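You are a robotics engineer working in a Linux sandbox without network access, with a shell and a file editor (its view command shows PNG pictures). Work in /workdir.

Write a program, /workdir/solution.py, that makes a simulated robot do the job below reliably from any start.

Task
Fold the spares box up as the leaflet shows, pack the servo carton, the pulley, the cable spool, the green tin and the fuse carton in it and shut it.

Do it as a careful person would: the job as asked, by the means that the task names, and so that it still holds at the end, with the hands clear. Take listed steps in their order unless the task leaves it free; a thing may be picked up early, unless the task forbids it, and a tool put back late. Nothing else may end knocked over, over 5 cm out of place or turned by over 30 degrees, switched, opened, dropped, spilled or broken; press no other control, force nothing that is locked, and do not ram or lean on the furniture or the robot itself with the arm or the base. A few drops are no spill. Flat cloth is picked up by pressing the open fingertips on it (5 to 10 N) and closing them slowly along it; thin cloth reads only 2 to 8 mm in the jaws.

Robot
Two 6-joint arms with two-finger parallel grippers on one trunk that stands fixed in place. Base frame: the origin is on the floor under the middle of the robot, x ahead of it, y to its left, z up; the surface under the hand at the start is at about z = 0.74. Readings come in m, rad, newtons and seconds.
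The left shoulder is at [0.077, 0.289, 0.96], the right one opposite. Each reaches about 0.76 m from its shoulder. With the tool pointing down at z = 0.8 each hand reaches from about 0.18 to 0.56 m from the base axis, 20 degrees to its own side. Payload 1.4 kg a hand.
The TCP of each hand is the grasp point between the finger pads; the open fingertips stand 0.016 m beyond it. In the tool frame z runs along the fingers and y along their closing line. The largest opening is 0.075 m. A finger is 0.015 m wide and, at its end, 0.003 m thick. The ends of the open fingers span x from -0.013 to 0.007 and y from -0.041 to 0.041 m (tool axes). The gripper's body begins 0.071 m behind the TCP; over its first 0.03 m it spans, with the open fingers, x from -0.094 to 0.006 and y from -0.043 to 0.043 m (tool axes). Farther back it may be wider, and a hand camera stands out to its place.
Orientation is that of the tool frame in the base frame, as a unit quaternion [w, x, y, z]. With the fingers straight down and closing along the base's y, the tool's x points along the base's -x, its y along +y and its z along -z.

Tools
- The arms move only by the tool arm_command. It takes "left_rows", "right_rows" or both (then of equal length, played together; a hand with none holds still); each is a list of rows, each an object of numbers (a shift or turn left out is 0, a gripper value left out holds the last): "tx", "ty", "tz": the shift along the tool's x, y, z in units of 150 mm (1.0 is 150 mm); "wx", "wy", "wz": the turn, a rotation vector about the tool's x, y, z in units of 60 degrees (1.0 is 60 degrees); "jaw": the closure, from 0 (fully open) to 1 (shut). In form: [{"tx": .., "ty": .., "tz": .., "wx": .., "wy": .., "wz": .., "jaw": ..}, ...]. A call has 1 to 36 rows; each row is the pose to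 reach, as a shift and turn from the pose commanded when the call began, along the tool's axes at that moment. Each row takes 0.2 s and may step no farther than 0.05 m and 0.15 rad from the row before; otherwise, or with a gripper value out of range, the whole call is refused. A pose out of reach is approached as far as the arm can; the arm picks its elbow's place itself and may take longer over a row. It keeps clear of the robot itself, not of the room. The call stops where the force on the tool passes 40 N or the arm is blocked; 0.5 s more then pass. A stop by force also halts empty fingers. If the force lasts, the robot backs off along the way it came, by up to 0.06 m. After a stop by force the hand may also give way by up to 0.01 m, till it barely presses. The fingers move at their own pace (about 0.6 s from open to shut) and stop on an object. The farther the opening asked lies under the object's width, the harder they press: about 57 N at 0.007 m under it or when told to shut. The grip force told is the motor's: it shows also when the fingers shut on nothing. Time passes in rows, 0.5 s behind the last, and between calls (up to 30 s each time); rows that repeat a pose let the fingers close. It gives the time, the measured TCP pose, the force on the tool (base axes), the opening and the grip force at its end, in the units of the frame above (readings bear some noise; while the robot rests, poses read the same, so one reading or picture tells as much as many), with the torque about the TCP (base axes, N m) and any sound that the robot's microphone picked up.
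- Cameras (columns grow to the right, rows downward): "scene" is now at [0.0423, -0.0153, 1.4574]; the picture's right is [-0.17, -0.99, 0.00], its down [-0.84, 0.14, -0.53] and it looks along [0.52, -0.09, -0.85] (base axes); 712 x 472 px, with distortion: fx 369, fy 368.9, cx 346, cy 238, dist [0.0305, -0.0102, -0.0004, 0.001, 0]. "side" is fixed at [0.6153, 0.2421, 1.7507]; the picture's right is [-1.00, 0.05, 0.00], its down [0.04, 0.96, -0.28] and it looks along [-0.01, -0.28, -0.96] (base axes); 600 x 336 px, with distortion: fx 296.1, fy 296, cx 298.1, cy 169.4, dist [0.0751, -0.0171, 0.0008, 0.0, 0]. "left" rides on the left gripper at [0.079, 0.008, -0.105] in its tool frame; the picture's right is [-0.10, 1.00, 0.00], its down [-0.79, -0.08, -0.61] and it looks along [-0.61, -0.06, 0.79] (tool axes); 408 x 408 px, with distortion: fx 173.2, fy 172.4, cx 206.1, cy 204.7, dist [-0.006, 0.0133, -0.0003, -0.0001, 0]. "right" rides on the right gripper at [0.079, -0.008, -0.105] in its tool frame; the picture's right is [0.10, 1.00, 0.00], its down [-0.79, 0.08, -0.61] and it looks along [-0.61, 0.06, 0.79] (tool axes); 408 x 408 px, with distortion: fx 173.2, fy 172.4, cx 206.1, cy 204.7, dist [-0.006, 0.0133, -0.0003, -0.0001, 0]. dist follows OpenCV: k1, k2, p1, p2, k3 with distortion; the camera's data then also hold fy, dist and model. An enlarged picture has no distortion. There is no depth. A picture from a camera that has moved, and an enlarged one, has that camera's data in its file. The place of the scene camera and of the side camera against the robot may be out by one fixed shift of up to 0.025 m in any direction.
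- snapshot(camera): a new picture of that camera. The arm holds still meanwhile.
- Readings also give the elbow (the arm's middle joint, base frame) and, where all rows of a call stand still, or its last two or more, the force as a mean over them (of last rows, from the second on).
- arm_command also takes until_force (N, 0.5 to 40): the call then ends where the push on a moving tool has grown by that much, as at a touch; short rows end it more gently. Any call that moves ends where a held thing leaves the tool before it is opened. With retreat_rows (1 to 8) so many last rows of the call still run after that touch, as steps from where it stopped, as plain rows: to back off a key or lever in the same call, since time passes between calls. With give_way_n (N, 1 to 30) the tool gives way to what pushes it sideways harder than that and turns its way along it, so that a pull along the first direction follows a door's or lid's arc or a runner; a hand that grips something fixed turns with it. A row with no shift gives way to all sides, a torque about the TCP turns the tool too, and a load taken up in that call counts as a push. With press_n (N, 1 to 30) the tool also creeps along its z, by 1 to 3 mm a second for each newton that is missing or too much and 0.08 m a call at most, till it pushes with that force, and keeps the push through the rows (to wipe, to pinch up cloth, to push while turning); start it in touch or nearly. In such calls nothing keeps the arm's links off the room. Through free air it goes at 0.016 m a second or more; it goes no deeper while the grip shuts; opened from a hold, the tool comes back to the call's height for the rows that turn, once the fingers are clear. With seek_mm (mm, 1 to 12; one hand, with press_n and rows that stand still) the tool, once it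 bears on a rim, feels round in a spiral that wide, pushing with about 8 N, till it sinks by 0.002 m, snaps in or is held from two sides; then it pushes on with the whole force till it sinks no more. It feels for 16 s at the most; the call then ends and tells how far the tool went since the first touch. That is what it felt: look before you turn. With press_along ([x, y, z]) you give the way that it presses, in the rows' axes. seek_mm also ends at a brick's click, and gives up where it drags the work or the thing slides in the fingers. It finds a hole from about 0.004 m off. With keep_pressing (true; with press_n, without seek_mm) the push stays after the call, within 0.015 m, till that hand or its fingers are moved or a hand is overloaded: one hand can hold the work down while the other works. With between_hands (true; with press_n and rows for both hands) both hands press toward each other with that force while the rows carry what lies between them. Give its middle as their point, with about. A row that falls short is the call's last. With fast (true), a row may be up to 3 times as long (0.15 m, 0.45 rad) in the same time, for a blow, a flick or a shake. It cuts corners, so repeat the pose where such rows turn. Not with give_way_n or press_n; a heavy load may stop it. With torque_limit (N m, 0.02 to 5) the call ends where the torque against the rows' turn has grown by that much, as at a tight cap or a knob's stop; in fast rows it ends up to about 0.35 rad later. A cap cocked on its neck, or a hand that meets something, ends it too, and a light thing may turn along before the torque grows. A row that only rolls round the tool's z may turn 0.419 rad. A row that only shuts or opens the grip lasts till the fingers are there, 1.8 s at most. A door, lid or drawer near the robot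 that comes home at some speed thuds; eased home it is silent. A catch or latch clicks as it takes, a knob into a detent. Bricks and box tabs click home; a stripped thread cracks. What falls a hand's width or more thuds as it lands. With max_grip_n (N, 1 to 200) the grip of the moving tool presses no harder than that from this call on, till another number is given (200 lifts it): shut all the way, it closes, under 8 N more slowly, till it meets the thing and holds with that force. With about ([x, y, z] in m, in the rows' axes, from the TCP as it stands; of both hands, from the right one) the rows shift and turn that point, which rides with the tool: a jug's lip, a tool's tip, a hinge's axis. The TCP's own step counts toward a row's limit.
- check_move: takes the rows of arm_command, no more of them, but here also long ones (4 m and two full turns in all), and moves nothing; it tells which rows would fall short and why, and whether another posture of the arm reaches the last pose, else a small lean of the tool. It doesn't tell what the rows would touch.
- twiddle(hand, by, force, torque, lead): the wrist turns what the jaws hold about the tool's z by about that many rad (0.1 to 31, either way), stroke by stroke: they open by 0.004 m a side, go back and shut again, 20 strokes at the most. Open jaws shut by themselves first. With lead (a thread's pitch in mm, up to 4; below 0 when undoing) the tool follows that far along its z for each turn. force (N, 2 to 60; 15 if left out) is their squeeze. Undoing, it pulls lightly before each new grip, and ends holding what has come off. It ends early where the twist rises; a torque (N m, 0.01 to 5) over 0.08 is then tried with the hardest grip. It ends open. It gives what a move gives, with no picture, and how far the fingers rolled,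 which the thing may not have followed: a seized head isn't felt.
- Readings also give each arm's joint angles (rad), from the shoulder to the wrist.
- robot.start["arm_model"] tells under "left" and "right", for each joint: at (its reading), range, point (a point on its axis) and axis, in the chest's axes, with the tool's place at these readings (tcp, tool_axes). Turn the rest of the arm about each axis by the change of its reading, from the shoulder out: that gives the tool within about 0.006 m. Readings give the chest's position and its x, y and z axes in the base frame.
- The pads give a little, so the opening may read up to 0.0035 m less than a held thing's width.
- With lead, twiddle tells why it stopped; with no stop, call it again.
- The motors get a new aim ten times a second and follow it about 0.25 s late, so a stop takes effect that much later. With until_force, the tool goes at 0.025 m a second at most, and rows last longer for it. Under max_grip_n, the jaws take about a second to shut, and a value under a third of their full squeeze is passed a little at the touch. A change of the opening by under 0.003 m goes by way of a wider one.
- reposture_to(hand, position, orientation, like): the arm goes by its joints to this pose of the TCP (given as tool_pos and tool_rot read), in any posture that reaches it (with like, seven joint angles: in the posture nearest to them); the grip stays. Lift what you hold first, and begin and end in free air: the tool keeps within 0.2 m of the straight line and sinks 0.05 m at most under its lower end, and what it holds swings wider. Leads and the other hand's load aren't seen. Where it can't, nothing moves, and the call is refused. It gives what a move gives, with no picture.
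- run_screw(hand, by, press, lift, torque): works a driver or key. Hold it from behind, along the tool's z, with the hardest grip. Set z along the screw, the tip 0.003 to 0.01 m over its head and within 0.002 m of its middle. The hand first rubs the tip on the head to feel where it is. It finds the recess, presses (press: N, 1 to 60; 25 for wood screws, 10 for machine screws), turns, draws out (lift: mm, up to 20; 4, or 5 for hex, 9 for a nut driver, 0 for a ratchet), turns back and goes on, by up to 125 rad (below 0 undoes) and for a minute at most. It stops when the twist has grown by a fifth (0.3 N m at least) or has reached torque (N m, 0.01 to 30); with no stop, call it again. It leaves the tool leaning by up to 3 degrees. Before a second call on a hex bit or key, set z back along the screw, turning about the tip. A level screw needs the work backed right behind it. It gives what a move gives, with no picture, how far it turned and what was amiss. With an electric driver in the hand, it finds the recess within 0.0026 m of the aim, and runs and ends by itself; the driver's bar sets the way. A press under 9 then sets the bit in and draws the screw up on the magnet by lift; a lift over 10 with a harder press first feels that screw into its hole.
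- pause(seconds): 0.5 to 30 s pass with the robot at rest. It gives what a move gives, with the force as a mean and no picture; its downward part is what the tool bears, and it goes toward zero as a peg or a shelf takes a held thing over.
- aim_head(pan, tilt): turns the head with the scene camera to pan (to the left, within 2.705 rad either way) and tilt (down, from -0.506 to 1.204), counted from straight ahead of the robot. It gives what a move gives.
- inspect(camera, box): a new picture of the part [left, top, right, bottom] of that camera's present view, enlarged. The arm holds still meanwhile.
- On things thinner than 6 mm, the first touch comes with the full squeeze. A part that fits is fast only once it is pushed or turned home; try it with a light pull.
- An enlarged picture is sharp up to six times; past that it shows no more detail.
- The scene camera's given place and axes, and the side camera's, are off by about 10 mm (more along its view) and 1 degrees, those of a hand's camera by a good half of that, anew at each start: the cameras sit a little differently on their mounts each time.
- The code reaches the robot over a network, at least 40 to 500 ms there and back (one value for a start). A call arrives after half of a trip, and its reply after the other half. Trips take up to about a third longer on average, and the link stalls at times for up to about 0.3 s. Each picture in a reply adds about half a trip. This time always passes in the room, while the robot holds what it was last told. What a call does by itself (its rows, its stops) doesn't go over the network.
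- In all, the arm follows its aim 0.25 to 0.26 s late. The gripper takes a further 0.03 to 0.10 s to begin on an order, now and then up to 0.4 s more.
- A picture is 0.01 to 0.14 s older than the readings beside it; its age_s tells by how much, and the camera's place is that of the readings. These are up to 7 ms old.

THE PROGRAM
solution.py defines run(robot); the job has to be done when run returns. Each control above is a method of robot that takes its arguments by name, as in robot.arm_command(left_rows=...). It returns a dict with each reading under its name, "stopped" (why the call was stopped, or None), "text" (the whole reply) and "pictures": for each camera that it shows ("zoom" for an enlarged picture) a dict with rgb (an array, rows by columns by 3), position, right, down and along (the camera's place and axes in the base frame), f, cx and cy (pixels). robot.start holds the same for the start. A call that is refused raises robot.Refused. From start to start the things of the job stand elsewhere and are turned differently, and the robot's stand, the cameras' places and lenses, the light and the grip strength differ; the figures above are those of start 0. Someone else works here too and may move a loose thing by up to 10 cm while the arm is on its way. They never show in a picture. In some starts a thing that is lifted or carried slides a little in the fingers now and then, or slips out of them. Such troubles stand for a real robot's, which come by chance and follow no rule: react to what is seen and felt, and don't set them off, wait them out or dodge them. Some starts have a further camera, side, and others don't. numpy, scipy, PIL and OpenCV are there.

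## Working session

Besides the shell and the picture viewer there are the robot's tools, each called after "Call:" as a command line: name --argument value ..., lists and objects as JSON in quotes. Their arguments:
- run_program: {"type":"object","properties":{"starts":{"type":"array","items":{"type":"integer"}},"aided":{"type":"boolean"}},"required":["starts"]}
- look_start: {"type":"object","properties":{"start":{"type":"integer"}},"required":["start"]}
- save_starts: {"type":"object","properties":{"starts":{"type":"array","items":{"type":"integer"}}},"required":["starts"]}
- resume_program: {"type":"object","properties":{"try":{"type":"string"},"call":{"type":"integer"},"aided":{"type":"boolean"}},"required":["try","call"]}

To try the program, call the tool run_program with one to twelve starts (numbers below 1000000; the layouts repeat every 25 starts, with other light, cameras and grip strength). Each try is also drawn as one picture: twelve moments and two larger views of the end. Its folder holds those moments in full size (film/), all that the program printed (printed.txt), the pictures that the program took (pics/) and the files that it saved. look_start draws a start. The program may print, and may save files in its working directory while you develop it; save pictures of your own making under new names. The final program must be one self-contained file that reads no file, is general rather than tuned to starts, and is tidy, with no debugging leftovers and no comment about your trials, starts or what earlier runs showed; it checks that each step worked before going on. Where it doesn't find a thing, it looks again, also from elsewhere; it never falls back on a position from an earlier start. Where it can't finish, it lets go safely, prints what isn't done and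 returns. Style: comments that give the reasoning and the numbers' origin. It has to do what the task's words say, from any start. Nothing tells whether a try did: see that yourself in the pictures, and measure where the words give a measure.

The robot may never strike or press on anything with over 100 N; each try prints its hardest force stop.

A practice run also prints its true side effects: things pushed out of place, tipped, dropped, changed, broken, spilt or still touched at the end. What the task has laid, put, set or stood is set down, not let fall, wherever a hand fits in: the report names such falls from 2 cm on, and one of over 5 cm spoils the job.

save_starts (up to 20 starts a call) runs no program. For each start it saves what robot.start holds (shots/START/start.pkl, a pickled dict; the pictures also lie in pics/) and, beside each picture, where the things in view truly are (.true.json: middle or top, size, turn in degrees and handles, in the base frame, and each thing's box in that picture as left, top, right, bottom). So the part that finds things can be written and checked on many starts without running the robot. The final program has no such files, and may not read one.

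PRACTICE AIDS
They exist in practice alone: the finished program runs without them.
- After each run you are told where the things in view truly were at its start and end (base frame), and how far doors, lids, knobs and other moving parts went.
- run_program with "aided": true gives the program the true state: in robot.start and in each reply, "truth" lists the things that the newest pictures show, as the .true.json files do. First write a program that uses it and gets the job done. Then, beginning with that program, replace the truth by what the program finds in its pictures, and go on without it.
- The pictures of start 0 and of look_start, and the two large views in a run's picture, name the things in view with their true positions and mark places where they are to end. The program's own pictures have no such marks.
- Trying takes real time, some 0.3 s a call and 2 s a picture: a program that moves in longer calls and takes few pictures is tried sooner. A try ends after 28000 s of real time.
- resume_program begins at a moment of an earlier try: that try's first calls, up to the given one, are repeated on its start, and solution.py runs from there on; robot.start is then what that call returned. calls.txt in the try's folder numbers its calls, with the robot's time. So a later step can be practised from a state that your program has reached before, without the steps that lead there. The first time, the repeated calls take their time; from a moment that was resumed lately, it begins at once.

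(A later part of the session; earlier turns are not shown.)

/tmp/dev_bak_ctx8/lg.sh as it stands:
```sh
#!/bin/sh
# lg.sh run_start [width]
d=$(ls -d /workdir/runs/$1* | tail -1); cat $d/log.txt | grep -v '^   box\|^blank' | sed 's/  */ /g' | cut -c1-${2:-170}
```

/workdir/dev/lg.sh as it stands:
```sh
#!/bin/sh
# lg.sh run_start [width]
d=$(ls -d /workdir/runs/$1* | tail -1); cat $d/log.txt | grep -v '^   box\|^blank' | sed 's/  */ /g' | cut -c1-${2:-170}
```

```bash
cd /workdir/dev; cat p5_plan.py
```

```text
# ---------------------------------------------------------------- room to move
# The hand as balls (x, y, z, radius) in the tool's frame, measured on pictures of it. A finger is a
# wedge, 68 mm long and 98 mm wide at its root; y counts from its pad.

FINGER_BALLS = np.array([[-10, 6, -38, 14], [-5, 14, -70, 14], [-32, 12, -62, 17], [-58, 14, -72, 16], [-84, 14, -76, 16]], float)
BODY_BALLS = np.array([[-16, 24, -92, 24], [-16, -24, -92, 24], [-76, 24, -92, 24], [-76, -24, -92, 24], [-46, 0, -132, 32],
                       [-46, 0, -182, 36], [15, 0, -135, 9], [50, 0, -135, 9], [85, 0, -132, 20]], float)
HAND_BALLS = np.concatenate([FINGER_BALLS, FINGER_BALLS * [1, -1, 1, 1], BODY_BALLS])
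OPENS = np.repeat([0.5, -0.5, 0.0], [5, 5, 9])
RADII = np.r_[HAND_BALLS[:, 3], 36, 36, [46] * 5]
# The shut fingers' two outer faces over their first 40 mm.
NOSE = np.array([[5 - part * (10 + 0.85 * d), s * (3 + 0.3 * d), -d] for d in np.arange(0, 41, 2.0)
                 for part in (0, 0.33, 0.67, 1) for s in (1, -1)])
# Room (mm) that is all a move could wish for, and the least that it may have.
AMPLE, TIGHT = 25.0, 6.0


def hand_balls(T, jaw):
    return apply_each(T, HAND_BALLS[:, :3] + np.asarray(jaw)[..., None, None] * OPENS[:, None] * EY)


def arm_balls(hand, q, jaw):
    """The middles of the balls of hand, wrist motor and forearm; RADII go with them."""
    T, p, a = chain(hand, q)
    motor = p[..., 4:5, :] + SIDE[hand] * a[..., 4:5, :] * [[45], [78]]
    forearm = p[..., 3:4, :] + (p[..., 2:3, :] - p[..., 3:4, :]) * np.linspace(0, 1, 5)[:, None]
    return np.concatenate([hand_balls(T, jaw), motor, forearm], -2)


def between(a, b):
    """The least gap between each arm in a and any arm in b (arrays of arm_balls)."""
    b = b.reshape(-1, len(RADII), 3)
    gaps = cdist(a.reshape(-1, 3), b.reshape(-1, 3)) - np.tile(RADII, len(b))
    return (gaps.min(1).reshape(a.shape[:-1]) - RADII).min(-1)


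class Sweep:
    """The space that a hand takes up at these tool poses."""

    def __init__(self, poses, jaw):
        self.middles = cKDTree(hand_balls(np.array(poses), jaw).reshape(-1, 3))

    def distance(self, points):
        return self.middles.query(points, distance_upper_bound=60)[0] - 32


def other(hand):
    return 'right' if hand == 'left' else 'left'


def parked(hand):
    """Beside the work, out of the scene camera's view of it and of the other hand's way."""
    return pose([250, 280, 960] if hand == 'left' else [230, -480, 970], axes(-UP, [-1, 0, 0]))


PARKED = {hand: arm_balls(hand, joints_for(hand, parked(hand)), 75) for hand in SIDE}


def box_points(angles, without=(), also=()):
    """A search tree of points on the panels that stand off the table, at these angles and any further sets."""
    found = [np.zeros((1, 3)) - 1000]
    for poses, (k, name) in itertools.product(map(panel_poses, (angles, *also)), enumerate(PANELS)):
        if name not in without:
            rim = RIM[RIM_OWNER == k][::5]
            points = apply(poses[name], np.concatenate([rim.mean(0) + (rim - rim.mean(0)) * s for s in (1, 0.7, 0.35)]))
            found.append(points[points[:, 2] > 8])
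    return cKDTree(np.concatenate(found))


class Way:
    """One way to do a move: its keys in the box frame, a cost for being unusual, and the caller's details."""

    def __init__(self, keys, cost=0.0, hands=tuple(SIDE), **details):
        self.keys, self.cost, self.hands = keys, cost, hands
        self.__dict__.update(details)


class Ways:
    """The ways to do one move that keep the hand clear of the box's own walls, cheapest first."""

    def __init__(self, ways, walls, during=slice(None)):
        """For a helping hand, 'during' tells at which of the working hand's keys it is there."""
        self.during = during
        ways = sorted(ways, key=lambda way: way.cost)
        T = np.array([[key.T for key in way.keys] for way in ways]).reshape(len(ways), -1 if ways else 1, 4, 4)
        jaw = np.array([[key.jaw for key in way.keys] for way in ways], float).reshape(T.shape[:2])
        balls = hand_balls(T, jaw)
        clear = (np.minimum(walls.query(balls, distance_upper_bound=60)[0], balls[..., 2]) + 8 - HAND_BALLS[:, 3]).min((1, 2))
        keep = np.nonzero(clear >= TIGHT)[0]
        self.ways, self.T, self.jaw = [ways[i] for i in keep], T[keep], jaw[keep]
        self.load = np.array([[key.load for key in way.keys] for way in self.ways])
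        self.cost = np.array([way.cost for way in self.ways])
        self.clear = {hand: np.minimum(clear[keep], [AMPLE * (hand in way.hands) for way in self.ways]) for hand in SIDE}

    def margins(self, model, room, boxes):
        """The least room of each way at each box pose, or without a room only what the joints leave.

        0.01 rad of joint range counts as 1.5 mm. A hand may bear down only where there is table.
        """
        margin = np.tile(self.clear[model.hand], (len(boxes), 1))
        # Most ways are out of reach at most places, so each key is tried only where the ones before it passed.
        for k in range(self.T.shape[1]):
            b, w = np.nonzero(margin >= TIGHT)
            margin[b, w] = np.minimum(margin[b, w], 150 * model.slack(model.joints_for(boxes[b] @ self.T[w, k - 1])))
        b, w = np.nonzero(margin >= TIGHT)
        if len(b):
            T = boxes[b, None] @ self.T[w]
            q = model.joints_for(T)
            sent = self.sent(model, q, boxes[b], w)
            # The controller takes an arm for blocked if it stays about 0.12 m or 0.4 rad from its aim.
            aim = model.foot(model.x) @ chain(model.hand, sent + model.x[:6])[0]
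            turn = np.arccos(np.clip(((aim * T)[..., :3, :3].sum((-1, -2)) - 1) / 2, -1, 1))
            strain = np.maximum(np.linalg.norm((aim - T)[..., :3, 3], axis=-1), 310 * turn)
            left = [150 * slack(sent) + TIGHT, 1.5 * (112 - strain) + TIGHT]
            if room is not None:
                balls = arm_balls(model.hand, q, self.jaw[w])
                left += [room.margin(balls), between(balls, PARKED[other(model.hand)]) - 12,
                         (from_body(arm_balls(model.hand, sent, self.jaw[w])) - RADII).min(-1) + TIGHT,
                         np.where(self.load[w, :, 2] < -7, on_map(room.support, T[..., :3, 3]) + 15, AMPLE)]
            margin[b, w] = np.minimum(margin[b, w], np.min(left, axis=(0, 2)))
        return margin

    def sent(self, model, q, boxes, which):
        """The postures that are sent for these ways. They lie well beyond the true ones, and the controller checks them."""
        turn = np.swapaxes(boxes[..., :3, :3], -1, -2)
        return q - model.x[:6] + Arm.spring(model.hand, q, self.load[which, :, :3] @ turn, self.load[which, :, 3:] @ turn)

    def scores(self, model, room, boxes):
        """The best score at each box pose: a way's least room less its cost.

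        The ways are taken in batches, cheapest first, and only where they could still do better.
        """
        best = np.full(len(boxes), -np.inf)
        for first in range(0, len(self.ways), 24):
            some = self.only(np.argsort(self.cost, kind='stable')[first:first + 24])
            open_ = np.nonzero(best < min((some.clear[model.hand] - some.cost).max(), 21) - 1)[0]
            for part in np.array_split(open_, 1 + len(open_) * some.jaw.size // 20000):
                margins = some.margins(model, room, boxes[part])
                best[part] = np.maximum(best[part], np.where(margins >= TIGHT, margins - some.cost, -np.inf).max(1))
        return best

    def only(self, which):
        some = copy.copy(self)
        some.ways, some.clear = [self.ways[i] for i in which], {hand: clear[which] for hand, clear in self.clear.items()}
        some.T, some.jaw, some.load, some.cost = self.T[which], self.jaw[which], self.load[which], self.cost[which]
        return some

    def balls(self, model, box, which):
        """The arm's balls as they truly are, and as the controller takes them to be."""
        q = model.joints_for(box @ self.T[which])
        return [arm_balls(model.hand, joints, self.jaw[which]) for joints in (q, self.sent(model, q, box, which))]


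class Choice:
    def __init__(self, score, hand, way, helps=()):
        self.score, self.hand, self.way, self.helps = score, hand, way, helps


def choose(rig, room, box, ways, helps=()):
    """The best hand and way at this box pose, with a way for each thing that the other hand has to do meanwhile.

    The score is the least room less the costs. Returns None if nothing leaves TIGHT.
    """
    best = None
    for hand, arm in rig.arms.items():
        margin, model, offers = ways.margins(arm.model, room, box[None])[0], rig[other(hand)].model, []
        order = [i for i in np.argsort(ways.cost - margin, kind='stable') if margin[i] >= TIGHT]
        for task in helps if order else ():
            left = task.margins(model, room, box[None])[0]
            free = np.nonzero(left >= TIGHT)[0]
            free = free[np.argsort((task.cost - left)[free], kind='stable')]
            # The cheapest ways are much alike, so some of the rest go with them.
            free = np.r_[free[:90], free[90::1 + len(free) // 90]]
            if not len(free):
                order = []
                break
            offers.append((task.only(free), left[free], task.balls(model, box, free)))
        for i in order[:12]:
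            score, picked = margin[i] - ways.cost[i], []
            if best and score <= best.score:
                break
            for task, left, balls in offers:
                # The controller itself keeps the arms about 8 mm further apart than the balls do.
                true, sent = (own[task.during] for own in ways.balls(arm.model, box, i))
                apart = np.minimum(between(balls[0], true).min(-1) - 4, between(balls[1][:, -1], sent) - 8)
                both = np.minimum(np.minimum(left, margin[i]), apart)
                scores = np.where(both >= TIGHT, both - ways.cost[i] - task.cost, -np.inf)
                score, picked = min(score, scores.max()), picked + [task.ways[scores.argmax()]]
            if score > (best.score if best else -np.inf):
                best = Choice(score, hand, ways.ways[i], picked)
    return best


def route(rig, room, hand, goal, jaw, walls=None, load=None):
    """Tool poses that take a hand to a goal through free air, straight in its joints or by one detour.

    walls(points) gives the distance to the box; load holds points under a thing in the fingers, in the
    tool's frame. A thing is carried low, so that it has not far to fall if it slips.
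    """
    arm, partner = rig[hand], rig[other(hand)]
    a, b = arm.model.joints_for(arm.key.T), arm.model.joints_for(goal)
    standing = arm_balls(partner.hand, partner.model.joints_for(partner.at), partner.width)

    def margin(q):
        balls, tips = arm_balls(hand, q, jaw), apply_each(chain(hand, q)[0], np.zeros((1, 3)) if load is None else load)
        room_left = np.minimum(np.minimum(room.margin(balls), between(balls, standing) - 8), 150 * arm.model.slack(q) + 10)
        tip_room = np.minimum(tips[..., 2] - TABLE_Z, room.distance(tips))
        if walls is not None:
            room_left = np.minimum(room_left, (walls(balls) + 8 - RADII).min(-1))
            tip_room = np.minimum(tip_room, walls(tips))
        return np.minimum(room_left, tip_room.min(-1) - jaw / 4 - 5 if load is None else 2 * tip_room.min(-1))

    # Near its ends a route need have no more room than the ends themselves.
    s = np.linspace(0, 1, 13)[1:, None]
    ends = margin(np.array([a, b]))
    wanted = np.minimum(AMPLE, np.minimum(ends[0] - 2 + 3 * np.arange(24), ends[1] - 2 + 3 * np.arange(24)[::-1]))
    rng, best = np.random.default_rng(0), None
    for count, width in ((1, 0.0), (60, 0.12), (150, 0.3), (400, 0.55)):
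        part = rng.uniform(0.1, 0.9, (count, 1)) if width else np.array([[0.5]])
        via = a + part * (b - a) + rng.normal(size=(count, 6)) * width * [1, 1, 1, 1, 1, 2]
        q = np.concatenate([a + s * (via - a)[:, None], via[:, None] + s * (b - via)[:, None]], 1)
        lack = np.maximum(wanted - margin(q), 0).max(1)
        length = np.linalg.norm(via - a, axis=1) + np.linalg.norm(b - via, axis=1)
        i = np.argmin(lack + length)
        if best is None or lack[i] < best[0]:
            best = lack[i], q[i]
        if best[0] < 1:
            break
    if best[0] > AMPLE - TIGHT:
        raise Failed(f'the {hand} hand has no clear way to {np.round(goal[:3, 3])}')
    steps = int(np.clip(np.abs(np.diff(best[1], axis=0)).max(1).sum() / 0.26, 1, 12))
    return list(arm.model.foot(arm.model.x) @ chain(hand, best[1][np.linspace(-1, 23, 2 * steps + 1)[1:].round().astype(int)])[0])


def travel(rig, room, hand, key, walls=None, load=None):
    arm = rig[hand]
    arm.trim = np.zeros(6)
    jaw = arm.key.jaw if key.jaw is None else key.jaw
    for attempt in range(2):
        if attempt and load is not None:
            break
        if attempt:
            rig.jump(hand, arm.at)
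        if not rig.move(hand, *[Key(T, jaw) for T in route(rig, room, hand, key.T, max(jaw, arm.width), walls, load)],
                        step=40.0, turn=7.5, hold=1):
            if arm.adrift:
                rig.jump(hand, key.T)
            return
    raise Failed(f'the {hand} hand met something on its way')


# ---------------------------------------------------------------- where to put the box
# No one place on the table suits all folds, so the box is slid about between them. These are the places
# (x, y, yaw) that are considered; every second one along each axis is tried for working at.

PLACES = np.stack(np.meshgrid(np.arange(200.0, 561, 20), np.arange(-340.0, 261, 20), np.arange(-180.0, 180, 10), indexing='ij'), -1)
# Points of the box that have to stay over the table, and by how much.
FEET, FOOTING = np.array([[0.0, 0, 0], [-90, 110, 0], [90, 110, 0], [0, 240, 0]]), np.array([40.0, -15, -15, 0])


def outline(*shapes):
    """Points on the rims of all panels, for each of these sets of angles."""
    found = []
    for angles in shapes:
        poses = panel_poses(angles)
        found += [apply(poses[name], np.concatenate([mid_plane(PANELS[name][3]), RIM[RIM_OWNER == k][::45]])) for k, name in enumerate(PANELS)]
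    found = np.concatenate(found)
    return found[np.unique(np.round(found / 12), axis=0, return_index=True)[1]]


def box_margin(room, boxes, points):
    """The room that the box itself has; it may come closer to things than a hand, as a touch is harmless."""
    footing = (on_map(room.support, apply_each(boxes, FEET)) - FOOTING).min(-1)
    points = apply_each(boxes, points)
    gaps = np.min([space.distance(points).min(-1) for space in (room, *room.reserved)], axis=0)
    return np.minimum(np.minimum(gaps + 8, footing), AMPLE)


class Step:
    """A move as it is planned: its ways, those of the helping hand, and the box's shapes on the way."""

    def __init__(self, ways, *shapes, helps=()):
        self.ways, self.helps, self.points = ways, helps, outline(*shapes)

    def shuffled(self, failures):
        """Upsets the order of the ways after a failure, so that the same one isn't tried over and over."""
        rng = np.random.default_rng(failures)
        for ways in (self.ways, *self.helps):
            ways.cost = ways.cost + rng.uniform(0, 3 * failures, len(ways.cost))
        return self

    def choose(self, rig, room, box):
        margin = box_margin(room, box, self.points)
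        choice = choose(rig, room, box, self.ways, self.helps) if margin > 0 else None
        if choice:
            choice.score -= (AMPLE - margin) / 3
        return choice

    def hopes(self, rig, room, boxes):
        """What the score can be at best at each box pose, from the joints' ranges alone."""
        margin, hopes = box_margin(room, boxes, self.points), np.full(len(boxes), -np.inf)
        fits = margin > 0
        for hand in SIDE if fits.any() else ():
            scores = self.ways.scores(rig[hand].model, None, boxes[fits])
            for task in self.helps:
                scores = np.minimum(scores, task.scores(rig[other(hand)].model, None, boxes[fits]))
            hopes[fits] = np.maximum(hopes[fits], scores)
        return hopes - (AMPLE - margin) / 3


class Slides:
    """The shortest slides from a box pose to all PLACES. Ten degrees count as 30 mm, and tight spots many times over."""

    def __init__(self, rig, room, box, angles, grips):
        self.start, self.places = np.array([*box[:2, 3], yaw_of(box)]), PLACES.reshape(-1, 3)
        margin = box_margin(room, on_table(*self.places.T), outline(angles))
        free = margin > -10
        reach = np.max([grips.scores(arm.model, room, on_table(*self.places[free].T)) for arm in rig.arms.values()], axis=0)
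        margin[free] = np.clip(reach + 4, -30, margin[free])
        off = self.places - self.start
        first = np.argmin(np.linalg.norm(np.c_[off[:, :2], 3 * wrap(off[:, 2])], axis=1) - margin / 2)
        weight = np.where(margin >= min(3, margin[first]), 1 + np.exp((18 - margin) / 4), np.inf)
        index, edges = np.arange(len(margin)).reshape(PLACES.shape[:3]), []
        padded = np.pad(index, ((1, 1), (1, 1), (0, 0)), mode='edge')
        for i, j, k in itertools.product((-1, 0, 1), repeat=3):
            a, b = index.ravel(), np.roll(padded, (i, j, k), (0, 1, 2))[1:-1, 1:-1].ravel()
            a, b = a[a != b], b[a != b]
            step = self.places[a] - self.places[b]
            edges.append(np.c_[a, b, np.linalg.norm(np.c_[step[:, :2], 3 * wrap(step[:, 2])], axis=1) * (weight[a] + weight[b]) / 2])
        edges = np.concatenate(edges)
        a, b, cost = np.unique(edges[np.isfinite(edges[:, 2])], axis=0).T
        graph = coo_matrix((cost, (a.astype(int), b.astype(int))), shape=(len(margin),) * 2)
        self.cost, self.before = dijkstra(graph.tocsr(), indices=first, return_predecessors=True)

    def stops(self):
        index = np.arange(len(self.cost)).reshape(PLACES.shape[:3])[::2, ::2, ::2].ravel()
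        return index[np.isfinite(self.cost[index])]

    def poses(self, index):
        return on_table(*self.places[index].T)

    def path(self, index):
        """The box poses on the way to a place, with the grid's corners rounded off."""
        chain_ = [index]
        while self.before[chain_[-1]] >= 0:
            chain_.append(self.before[chain_[-1]])
        path = np.vstack([self.start, self.places[chain_[::-1]]])
        path[:, 2] = np.degrees(np.unwrap(np.radians(path[:, 2])))
        for _ in range(2):
            path[1:-1] = (path[:-2] + 2 * path[1:-1] + path[2:]) / 4
        return on_table(*path.T)


class Shifts(Slides):
    """Straight slides without a turn, which is all that fingertips pressed on the flat blank can do."""

    def __init__(self, rig, room, box, angles, grips):
        self.start = np.array([*box[:2, 3], yaw_of(box)])
        self.places = self.start + [(x, y, 0) for x in range(-160, 161, 20) for y in range(-160, 161, 20)]
        points, self.cost = outline(angles), np.linalg.norm(self.places - self.start, axis=1)
        for i in range(len(self.cost)):
            margin = box_margin(room, self.path(i), points)
            reach = max(grips.margins(arm.model, room, self.path(i)).min(0).max() for arm in rig.arms.values())
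            if margin.min() < min(3, margin[0] - 2) or reach < TIGHT:
                self.cost[i] = np.inf

    def stops(self):
        return np.nonzero(np.isfinite(self.cost))[0]

    def path(self, index):
        return on_table(*np.linspace(self.start, self.places[index], 5).T)


def worth(score):
    """What a step's score adds to a place: nothing if it can't be done, and no more beyond an easy 20."""
    return np.where(np.isfinite(score), np.clip(score + 4, 1, 24), 0)


def best_place(rig, room, slides, steps, later, toll):
    """The path to the place that suits these steps best, and the later ones if it can, and their scores there.

    toll is what each mm of sliding takes off a place's worth.
    """
    stops, weights = slides.stops(), np.r_[[1.0] * len(steps), [0.3] * len(later)]
    scores = np.array([step.hopes(rig, room, slides.poses(stops)) for step in steps + later])
    toll, exact = toll * 300 * np.log1p(slides.cost[stops] / 300), np.zeros(scores.shape, bool)
    # The best-looking place is worked out exactly, step by step, till it stays the best.
    while len(stops):
        first = worth(scores[:len(steps)]).max(0)
        value = np.where(first > 0, 2 * first + weights @ worth(scores) - toll, -np.inf)
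        i = value.argmax()
        if np.isinf(value[i]):
            break
        todo = np.nonzero(~exact[:, i] & np.isfinite(scores[:, i]))[0]
        if not len(todo):
            log('place', ints(slides.places[stops[i]]), ints(scores[:, i]), 'evals', exact.sum(), 'cost', round(slides.cost[stops[i]]))
            return slides.path(stops[i]), scores[:len(steps), i]
        choice = (steps + later)[todo[0]].choose(rig, room, slides.poses(stops[i]))
        scores[todo[0], i], exact[todo[0], i] = choice.score if choice else -np.inf, True
    return None, np.array([-np.inf])
```

```bash
cd /workdir/dev; for s in 2 8 10 13; do echo "--- $s"; ./lg.sh 066_start$s 130 | awk '/^== back/{p=1} p' | grep -B4 -A2 '^FAILED' | head -44; done
```

```text
--- 2
 fit right 297 0.83 dz-0.5 lbe80(2) f35(2)
391 holds at(112 30 65) lag(-0 -1 -0) w0.1 F(0 0 0) box (359 -182 759 159 13) 
392 slid 9/9 at(-116 -14 67) lag(-2 -0 -2) w0.1 F(0 0 -0) bw=31 box (368 -183 758 157 12) 
 fit right 29 0.04 dz0.4 f63(4)
FAILED the box does not look as it should box (373 -189 757 155 12)
 fit right 890 0.99 dz-1.4 lbe82(3) f12(0) f93(0) b17(0)
 fit right 432 0.48 dz-1.2 lbe80(4) f12(0)
--
410 slid 12/12 at(-122 154 44) lag(-2 0 -1) w2.2 F(-2 -0 -0) box (514 -300 757 60 11) 
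 fit right 367 0.75 dz-0.9 f-2(0)
== right wing right 18 cost 0.0 [] t 1356
 fit right 178 0.34 dz-0.5 f29(4) rw-23(2)
FAILED the box does not look as it should box (515 -299 745 60 2)
 fit right 731 0.92 dz0.2 rbe90(2) f1(0) f93(0) b28(0)
 fit right 720 0.92 dz-1.3 rbe89(2) b29(0) f94(0) rw2(5)
--
 fit right 393 0.82 dz0.8 lbe86(4) f37(2)
448 holds at(112 52 49) lag(-1 -1 -3) w0.0 F(-0 0 0) box (331 -340 741 -21 0) 
450 slid 14/14 at(63 169 44) lag(0 2 1) w0.0 F(0 -0 0) bw=31 box (334 -328 743 -13 1) 
 fit right 0 0.0 dz-0.0
FAILED the box does not look as it should box (340 -322 741 -9 0)
 fit right 467 0.52 dz-2.3 f45(1) f77(1) b6(1)
 fit right 237 0.4 dz-0.2 f40(1) f90(4) b-14(1)
FAILED the box cannot be found 
 fit right 295 0.43 dz-1.9 f50(0) f78(3) b10(1)
 fit right 238 0.4 dz-0.2 f40(1) f90(4) b-14(1)
FAILED the box cannot be found 
CRASH Traceback (most recent call last):
 File "solution.py", line 2835, in run
--- 8
 fit right 300 0.76 dz-0.2 f29(2)
357 holds at(111 26 63) lag(0 0 -0) w1.8 F(0 0 0) rs=89 box (339 -235 767 140 19) 
358 slid 7/7 at(39 -86 64) lag(-0 -0 -1) w1.8 F(-1 0 -1) box (465 -199 767 138 19) 
 fit right 249 0.47 dz0.5 f60(1)
FAILED the box does not look as it should box (469 -195 741 138 0)
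 fit right 630 0.97 dz-2.0 lbe89(2) rbe89(5) f1(0) b33(0)
 fit right 639 0.99 dz-2.2 lbe88(2) rbe80(6) b34(0)
--
456 slid 7/7 at(-146 94 46) lag(-1 -2 -1) w1.9 F(4 -0 -2) box (429 -158 742 138 0) 
 fit right 500 0.78 dz0.2 f-2(0)
== left wing right 17 cost 0.0 [] t 1451
 fit right 171 0.45 dz-0.3 f48(1) rw99(3) lw-13(3)
FAILED the box does not look as it should box (429 -164 745 136 3)
 fit right 702 0.97 dz-1.3 lbe86(2) f1(0) rw99(1) f92(1) b31(1)
 fit right 701 0.97 dz-2.1 lbe85(2) rbe80(7) b32(1) rw99(1) f93(1) lw0(2)
--
495 slid 9/9 at(-168 -46 46) lag(1 -2 -0) w1.7 F(2 -1 0) box (431 -158 742 138 0) 
 fit right 482 0.78 dz0.2 f-2(0) lw6(4)
== left wing right 19 cost 1.0 [] t 1589
 fit right 168 0.48 dz0.4 rw110(2) lw-14(2)
FAILED the box does not look as it should bw=33 box (430 -168 747 134 4)
 fit right 693 0.97 dz-1.5 lbe85(2) f1(1) rw98(1) f92(1) lw1(2) b30(1)
 fit right 699 0.97 dz-2.3 lbe84(2) rbe80(7) b31(1) rw99(1) f93(1) lw1(2)
--
 fit right 342 0.85 dz1.0 rbe87(2) f36(1) lw1(4)
532 holds at(-112 51 46) lag(0 -1 -1) w1.7 F(-0 -0 1) box (310 -311 741 179 0) 
533 slid 9/9 at(-168 -46 46) lag(0 -2 -1) w1.7 F(1 -0 -0) box (430 -158 742 138 0) 
 fit right 216 0.35 dz0.3 rbe77(1) f19(1)
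FAILED the box does not look as it should 
CRASH Traceback (most recent call last):
 File "solution.py", line 2835, in run
--- 10
 rest 95 lf=95 box (330 -286 770 -21 22)
saved flap after call 386
== floor right 22 cost 0.1 [] t 1132
 fit right 309 0.42 dz-1.5 f39(1) lw103(3) rw86(3) f98(3)
FAILED the box does not look as it should lf=42 bw=36 box (525 -508 770 36 15)
 fit right 574 0.72 dz-0.3 f22(1) lw96(1) rw92(1) f79(1) b16(1)
 fit right 524 0.66 dz-2.9 f27(1) lw77(1) rw76(1) f33(5)
--
399 slid 12/12 at(-123 -67 67) lag(-1 -0 -2) w2.3 F(1 -1 1) box (376 -423 742 0 0) 
 fit right 403 0.6 dz-1.6 f41(1) lw74(1) rw73(4)
== floor right 24 cost 0.2 [] t 1202
 fit right 173 0.53 dz-0.2 f41(1) rw76(1)
FAILED the box does not look as it should 
 fit right 435 0.61 dz-1.8 f33(1) lw92(2) rw83(2) f76(3) b9(2)
 fit right 411 0.59 dz-1.8 f33(1) lw82(1) rw71(1) f50(5)
--
 fit right 279 0.61 dz1.3 f28(1) rw73(1)
415 tipped 0 at(111 -2 20) lag(1 2 2) w2.1 F(0 1 1) llw=90 l=-3 box (376 -378 846 0 45) 
 fit right 395 0.78 dz1.0 rw78(1) f18(0) b10(1)
417 left at(119 -14 88) lag(-0 -0 4) w30.0 F(-1 0 0) bw=26 box (378 -408 745 -1 2) 
FAILED the box would not stand level 
 fit right 445 0.65 dz-1.4 f25(1) lw88(2) rw85(2) f73(3) b9(2)
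 fit right 446 0.65 dz-2.9 f26(1) lw79(1) rw76(1) f36(3)
--
saved floor after call 433
== lid right 21 cost 1.5 [(np.float64(1.0), 0)] t 1286
shut (-70, 0, array([-10.6, 10.6, 0. ]), array([0., 0., 0.])) (35 -70 50) (5 8 4) (0 4 -9) {'right back ear': 87, 'left back ear':
 fit left 299 0.39 dz-0.6 b52(2)
FAILED the box does not look as it should rlw=88 bw=31 box (397 -406 741 -8 0)
 fit right 433 0.48 dz-0.2 b39(2) lw90(1) rw101(1) l-36(2)
 fit right 658 0.93 dz-1.7 rbe85(3) lbe84(3) b26(1) lw89(1) rw83(1) l4(2)
--
514 up 0 at(-74 -30 54) lag(4 -1 -6) w0.3 F(2 2 0) lf=32 box (454 -187 741 141 0) 
517 up 8 at(-75 -30 59) lag(5 -0 -3) w0.4 F(-3 -3 1) l=85 lf=35 
520 up 20 at(-73 -29 64) lag(3 -2 4) w0.3 F(-0 0 -0) 
523 up 70 at(-72 -28 113) lag(2 -3 5) w0.3 F(1 0 -0) l=65 box (462 -178 741 145 0) 
FAILED the right arm cannot reach [ 513. -205. 938.] 
CRASH ork()
 File "solution.py", line 2184, in work
--- 13
 fit right 300 0.83 dz-0.3 f33(2)
303 holds at(112 26 62) lag(-1 -0 -0) w2.1 F(0 -0 0) rs=89 box (340 -222 767 143 19) 
304 slid 7/7 at(36 -91 64) lag(-1 -0 -1) w2.1 F(0 1 0) bw=33 box (469 -175 768 141 20) 
 fit right 272 0.48 dz-0.3 f62(1)
FAILED the box does not look as it should box (472 -171 741 141 0)
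 fit right 752 0.98 dz-2.0 lbe85(2) f1(0) b32(1)
 fit right 752 0.98 dz-2.3 lbe86(2) b33(1)
--
488 up 0 at(-70 -28 45) lag(-0 -2 3) w0.0 F(-0 1 1) 
491 up 8 at(-70 -28 49) lag(0 -2 7) w0.0 F(-2 -2 1) l=90 
494 up 20 at(-69 -27 59) lag(-1 -4 9) w0.0 F(0 2 -0) l=87 
497 up 70 at(-71 -29 108) lag(1 -2 10) w0.0 F(-1 1 -0) l=67 box (443 -165 741 141 0) 
FAILED the right arm cannot reach [ 516. -200. 938.] 
 fit right 680 0.98 dz-1.1 b53(0) f96(1) rw96(1) l55(0)
 fit right 679 0.97 dz-1.1 b53(0) f96(1) rw96(1) l55(0)
--
518 lower 0 at(-78 6 160) lag(8 3 -19) w0.3 F(2 5 7) rbe=99 box (458 -165 741 148 0) 
521 lower 2.5 at(-78 2 158) lag(8 6 -17) w0.3 F(0 2 8) rbe=106 
524 lower 5 at(-78 -1 157) lag(8 9 -15) w0.3 F(-0 1 10) rbe=111 
527 lower 8 at(-78 -3 155) lag(7 12 -14) w0.3 F(1 1 13) l=62 rbe=116 
FAILED the lid jammed 
CRASH Traceback (most recent call last):
 File "solution.py", line 2835, in run
```

```bash
cd /workdir/dev; cat p4_room.py | sed -n 1,80p
```

```text
# ---------------------------------------------------------------- the room
# Maps of the table top have 5 mm cells, with x down the rows and y along the columns.

CELL, MAP_CORNER = 5.0, np.array([-100.0, -800.0])
CELLS = MAP_CORNER + CELL * np.stack(np.mgrid[:240, :320], -1)
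TRAY, TRAY_FLOOR, TRAY_RIM = np.array([220.0, 300.0]), 4.0, 12.0
# The robot's shoulder plate, its trunk and the arms' feet, as lowest and highest corners. They are as
# large as check_move takes them to be.
BODY = np.array([[[-100.0, -440, 785], [168, 440, 895]], [[-100, -120, 0], [110, 120, 1500]],
                 [[-100, 235, 850], [130, 350, 1030]], [[-100, -350, 850], [130, -235, 1030]]])


def from_body(points):
    return np.min([np.linalg.norm(points - np.clip(points, low, high), axis=-1) for low, high in BODY], axis=0)


def at_height(xy, z=TABLE_Z):
    return np.concatenate([xy, np.full(np.shape(xy)[:-1] + (1,), z)], -1)


def on_map(values, points):
    return sample(values, ((points[..., :2] - MAP_CORNER) / CELL)[..., ::-1])


def from_above(picture, camera, image, xy=CELLS, z=TABLE_Z):
    """An image of this picture's size, redrawn for places on a level plane; 0 where they are out of view."""
    X = apply(inverse(camera), at_height(xy, z))
    uv = np.where(X[..., 2:] > 1, picture.pixels(X), -9).astype('f4')
    return cv2.remap(image, uv[..., 0], uv[..., 1], cv2.INTER_LINEAR)


def onto_plane(picture, camera, flat, z=TABLE_Z):
    """Where the rays through flat pixels meet a level plane; rays that miss it end far away."""
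    rays = np.c_[(flat - picture.centre) / picture.f, np.ones(len(flat))] @ camera[:3, :3].T
    return camera[:3, 3] + rays * ((z - camera[2, 3]) / np.minimum(rays[:, 2:], -1e-3))


def shadow(camera, box, angles):
    """The map of what the box covers as seen from a camera."""
    mask, poses = np.zeros(CELLS.shape[:2], np.uint8), panel_poses(angles)
    for name, panel in PANELS.items():
        rays = apply(box @ poses[name], mid_plane(panel[3])) - camera[:3, 3]
        xy = camera[:2, 3] + rays[:, :2] * (TABLE_Z - camera[2, 3]) / rays[:, 2:]
        cv2.fillPoly(mask, [np.round((xy - MAP_CORNER)[:, ::-1] / CELL * 8).astype(np.int32)], 1, shift=3)
    return mask


def grown(mask, mm):
    return distance_transform_edt(mask == 0) * CELL <= mm


def best_match(evidence, shapes, middle, reach):
    """Slides each shape (a map around 'middle') over the evidence, which is to be high inside it and low
    in a 15 mm rim. Returns the best shape's number, its shift and its score (1 is perfect)."""
    best = None
    for k, shape in enumerate(shapes):
        rim = grown(shape, 15) & (shape == 0)
        kernel = shape / shape.sum() * 0.6 - rim / rim.sum() * 0.4
        scores = np.fft.irfft2(np.fft.rfft2(evidence) * np.conj(np.fft.rfft2(kernel)))
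        scores = np.roll(scores, np.round((middle - MAP_CORNER) / CELL).astype(int), (0, 1))
        scores[np.linalg.norm(CELLS - middle, axis=-1) > reach] = -1
        if best is None or scores.max() > best[2]:
            best = k, CELLS.reshape(-1, 2)[scores.argmax()] - np.round(middle / CELL) * CELL, float(scores.max())
    return best


def level_play(camera, mm, deg):
    """The covariance of a camera's pose in the box frame when the box may have slid and turned so far."""
    slide = jacobian(lambda v: gap(camera, pose([*v[:2], 0], rot(UP, v[2])) @ camera), np.zeros(3), [0.01] * 3)[1]
    return slide @ np.diag([mm ** 2, mm ** 2, deg ** 2]) @ slide.T


def search_box(picture, camera, angles, near=None):
    """The box's rough pose in a picture: anywhere, or within 160 mm and 45 degrees of where it was."""
    warmth = picture.warmth()
    if warmth is None:
        return None
    warmth = from_above(picture, camera, warmth)
    evidence = np.clip(1 - 2 * np.abs(warmth - 1), 0, 1) - np.clip(-1.5 * warmth, 0, 1)
```

```bash
cd /workdir/dev; ./lg.sh 066_start13 160 | awk '/^== lid/{p=1} p' | head -40; echo; ./lg.sh 066_start10 160 | awk '/^== flap/{p=1} p' | sed -n 1,26p; ls ../runs/066_start13/pics | tail -60 | tr '\n' ' '
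```

```text
== lid right 22 cost 1.5 [(np.float64(2.0), 0)] t 1413
shut (-70, -30, array([-10.6, 10.6, 0. ]), array([0., 0., 0.])) (68 -70 51) (1 9 4) (-4 4 -8) {'right back ear': 91, 'left back ear': 86, 'floor': 0, 'back': 17
 fit left 593 0.99 dz0.4 lbe84(1) b30(1) lw90(5) l-2(4)
448 holds at(70 -70 50) lag(-2 0 1) w0.1 F(1 -3 14) 
 fit right 412 0.99 dz-0.1 b30(1) f95(1) lw92(1) l2(1)
450 helper at(67 -72 50) lag(-2 0 1) w0.1 F(0 -1 14) 
456 rise 115 at(-73 26 157) lag(0 4 3) w0.0 F(-0 2 0) l=26 
459 lower 0 at(-71 7 137) lag(-1 0 5) w0.0 F(1 2 1) l=39 
462 lower 0 at(-71 -9 117) lag(-0 2 4) w0.0 F(1 2 1) l=52 
465 lower 0 at(-72 -21 94) lag(0 5 5) w0.0 F(1 2 2) l=65 
468 lower 0 at(-71 -25 84) lag(1 2 -3) w0.0 F(0 2 6) l=70 
471 lower 0 at(-71 -27 54) lag(0 -1 10) w0.0 F(1 1 2) l=88 
471 helper at(67 -71 50) lag(-2 -0 2) w0.1 F(1 -2 13) 
474 alone at(-71 -27 54) lag(0 -1 11) w0.0 F(1 1 1) 
477 lower 0 at(-71 -27 44) lag(1 -4 4) w0.0 F(0 1 5) l=93 
481 press 8 at(-71 -26 43) lag(1 -4 5) w0.0 F(-1 -0 9) 
484 press 14 at(-71 -27 42) lag(1 -4 6) w0.0 F(-1 -0 15) 
488 up 0 at(-70 -28 45) lag(-0 -2 3) w0.0 F(-0 1 1) 
491 up 8 at(-70 -28 49) lag(0 -2 7) w0.0 F(-2 -2 1) l=90 
494 up 20 at(-69 -27 59) lag(-1 -4 9) w0.0 F(0 2 -0) l=87 
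497 up 70 at(-71 -29 108) lag(1 -2 10) w0.0 F(-1 1 -0) l=67 box (443 -165 741 141 0) 
FAILED the right arm cannot reach [ 516. -200. 938.] 
 fit right 680 0.98 dz-1.1 b53(0) f96(1) rw96(1) l55(0)
 fit right 679 0.97 dz-1.1 b53(0) f96(1) rw96(1) l55(0)
== lid right 17 cost 3.0 [(np.float64(2.0), 0)] t 1520
shut (-70, -60, array([-21.2, 21.2, 0. ]), array([0., 0., 0.])) (68 -70 51) (1 9 4) (-4 4 -8) {'right back ear': 91, 'left back ear': 86, 'floor': 0, 'back': 53
 fit left 587 0.96 dz0.3 lbe86(1) b48(1) lw83(2) l60(1)
508 holds at(71 -71 49) lag(-3 1 2) w0.1 F(0 -1 13) rbe=89 l=56 box (452 -166 741 145 0) 
 fit right 145 0.99 dz0.0 b51(5) l57(5)
510 helper at(70 -74 49) lag(-3 1 2) w0.1 F(1 -1 13) 
515 rise 115 at(-73 23 163) lag(3 7 -3) w0.3 F(1 1 1) l=64 
518 lower 0 at(-78 6 160) lag(8 3 -19) w0.3 F(2 5 7) rbe=99 box (458 -165 741 148 0) 
521 lower 2.5 at(-78 2 158) lag(8 6 -17) w0.3 F(0 2 8) rbe=106 
524 lower 5 at(-78 -1 157) lag(8 9 -15) w0.3 F(-0 1 10) rbe=111 
527 lower 8 at(-78 -3 155) lag(7 12 -14) w0.3 F(1 1 13) l=62 rbe=116 
FAILED the lid jammed 
CRASH Traceback (most recent call last):
 File "solution.py", line 2835, in run
 try: f(robot)
 File "solution.py", line 2849, in run

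== flap right 19 cost 5.0 [] t 1047
 fit right 614 0.87 dz0.6 f30(1) lw93(0) rw96(1) f1(2)
 rest 1 
357 stroke 65 at(-39 257 8) lag(-1 6 7) w51.1 F(1 5 20) box (332 -278 781 -21 31) 
 fit right 546 0.82 dz0.9 f30(1) rw103(2) f2(2)
 rest 2 
363 stroke 65 at(-37 261 9) lag(-3 2 5) w59.2 F(-0 7 20) lf=35 
 fit right 611 0.88 dz0.0 f30(1) lw93(0) rw96(1) f10(2)
 rest 10 lf=12
369 stroke 56 at(-40 253 14) lag(-0 3 6) w49.5 F(1 7 16) lf=69 box (333 -276 781 -21 31) 
 fit right 555 0.85 dz0.4 f32(1) rw98(1) f25(1)
 rest 25 lf=32 box (332 -281 781 -21 31)
375 stroke 43 at(-38 253 14) lag(-2 -6 2) w44.2 F(-1 4 18) lf=89 box (332 -278 781 -21 31) 
377 held at(-39 247 10) lag(-1 -5 4) w28.2 F(-1 5 17) lf=114 
 fit right 587 0.92 dz0.9 f32(0) lw92(0) rw97(1) f64(1)
 rest 64 lf=66
383 over 165 at(-40 231 6) lag(-0 -4 2) w25.7 F(-0 1 19) lf=158 bw=30 
 fit right 524 0.87 dz0.2 f16(1) f95(0)
 rest 95 lf=95 box (330 -286 770 -21 22)
saved flap after call 386
== floor right 22 cost 0.1 [] t 1132
 fit right 309 0.42 dz-1.5 f39(1) lw103(3) rw86(3) f98(3)
FAILED the box does not look as it should lf=42 bw=36 box (525 -508 770 36 15)
 fit right 574 0.72 dz-0.3 f22(1) lw96(1) rw92(1) f79(1) b16(1)
 fit right 524 0.66 dz-2.9 f27(1) lw77(1) rw76(1) f33(5)
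place (360 -220 -180) (24 20) evals 4 cost 6104629381
525_zoom.json 525_zoom.png 527_zoom.json 527_zoom.png 528_zoom.json 528_zoom.png 531_zoom.json 531_zoom.png 532_zoom.json 532_zoom.png 534_zoom.json 534_zoom.png 535_zoom.json 535_zoom.png 538_zoom.json 538_zoom.png 539_zoom.json 539_zoom.png 541_zoom.json 541_zoom.png 542_zoom.json 542_zoom.png 544_zoom.json 544_zoom.png 545_zoom.json 545_zoom.png 547_zoom.json 547_zoom.png 548_zoom.json 548_zoom.png 551_scene.json 551_scene.png 553_right.json 553_right.png 554_right.json 554_right.png 557_left.json 557_left.png 561_right.json 561_right.png 565_zoom.json 565_zoom.png 566_zoom.json 566_zoom.png 568_zoom.json 568_zoom.png 569_zoom.json 569_zoom.png 571_zoom.json 571_zoom.png 572_zoom.json 572_zoom.png 574_zoom.json 574_zoom.png 575_zoom.json 575_zoom.png 577_zoom.json 577_zoom.png 578_zoom.json 578_zoom.png 
```

```bash
cd /workdir/dev; ls ../runs/066_start13/pics/*.png | xargs -n1 basename | tail -50 | tr '\n' ' '; cat mm.py; python3 mm.py 066_start13 4 400 518-548
```

```text
480_right.png 486_right.png 488_right.png 493_right.png 496_left.png 501_right.png 505_scene.png 506_zoom.png 507_zoom.png 509_zoom.png 510_zoom.png 512_zoom.png 513_zoom.png 515_zoom.png 516_zoom.png 518_zoom.png 519_zoom.png 521_zoom.png 522_zoom.png 524_zoom.png 525_zoom.png 527_zoom.png 528_zoom.png 531_zoom.png 532_zoom.png 534_zoom.png 535_zoom.png 538_zoom.png 539_zoom.png 541_zoom.png 542_zoom.png 544_zoom.png 545_zoom.png 547_zoom.png 548_zoom.png 551_scene.png 553_right.png 554_right.png 557_left.png 561_right.png 565_zoom.png 566_zoom.png 568_zoom.png 569_zoom.png 571_zoom.png 572_zoom.png 574_zoom.png 575_zoom.png 577_zoom.png 578_zoom.png # mm.py run cols width n1 n2 ... (picture numbers or a-b) -> dev/a.png
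import sys,glob,os
from PIL import Image,ImageDraw
d=sorted(glob.glob('/workdir/runs/*'))[-1] if sys.argv[1]=='last' else glob.glob(f'/workdir/runs/{sys.argv[1]}*')[0]
cols,w=int(sys.argv[2]),int(sys.argv[3]);F=sorted(glob.glob(d+'/pics/*.png'),key=lambda f:int(os.path.basename(f).split('_')[0]))
sel=[]
for a in sys.argv[4:]:
    if a[0]=='-': sel+=F[int(a):];continue
    lo,hi=(a.split('-')+[a])[:2] if '-' in a else (a,a)
    sel+=[f for f in F if int(lo)<=int(os.path.basename(f).split('_')[0])<=int(hi)]
if os.path.exists('/workdir/dev/a.png'): os.remove('/workdir/dev/a.png')
ims=[Image.open(f).convert('RGB') for f in sel];h=max(int(i.size[1]*w/i.size[0]) for i in ims)
M=Image.new('RGB',(cols*w,h*((len(ims)+cols-1)//cols)))
for k,(f,i) in enumerate(zip(sel,ims)):
    i=i.resize((w,int(i.size[1]*w/i.size[0])),Image.LANCZOS);ImageDraw.Draw(i).text((3,3),os.path.basename(f)[:-4],fill=(255,255,0));M.paste(i,(k%cols*w,k//cols*h))
M.save('/workdir/dev/a.png');print(len(sel))
20
```

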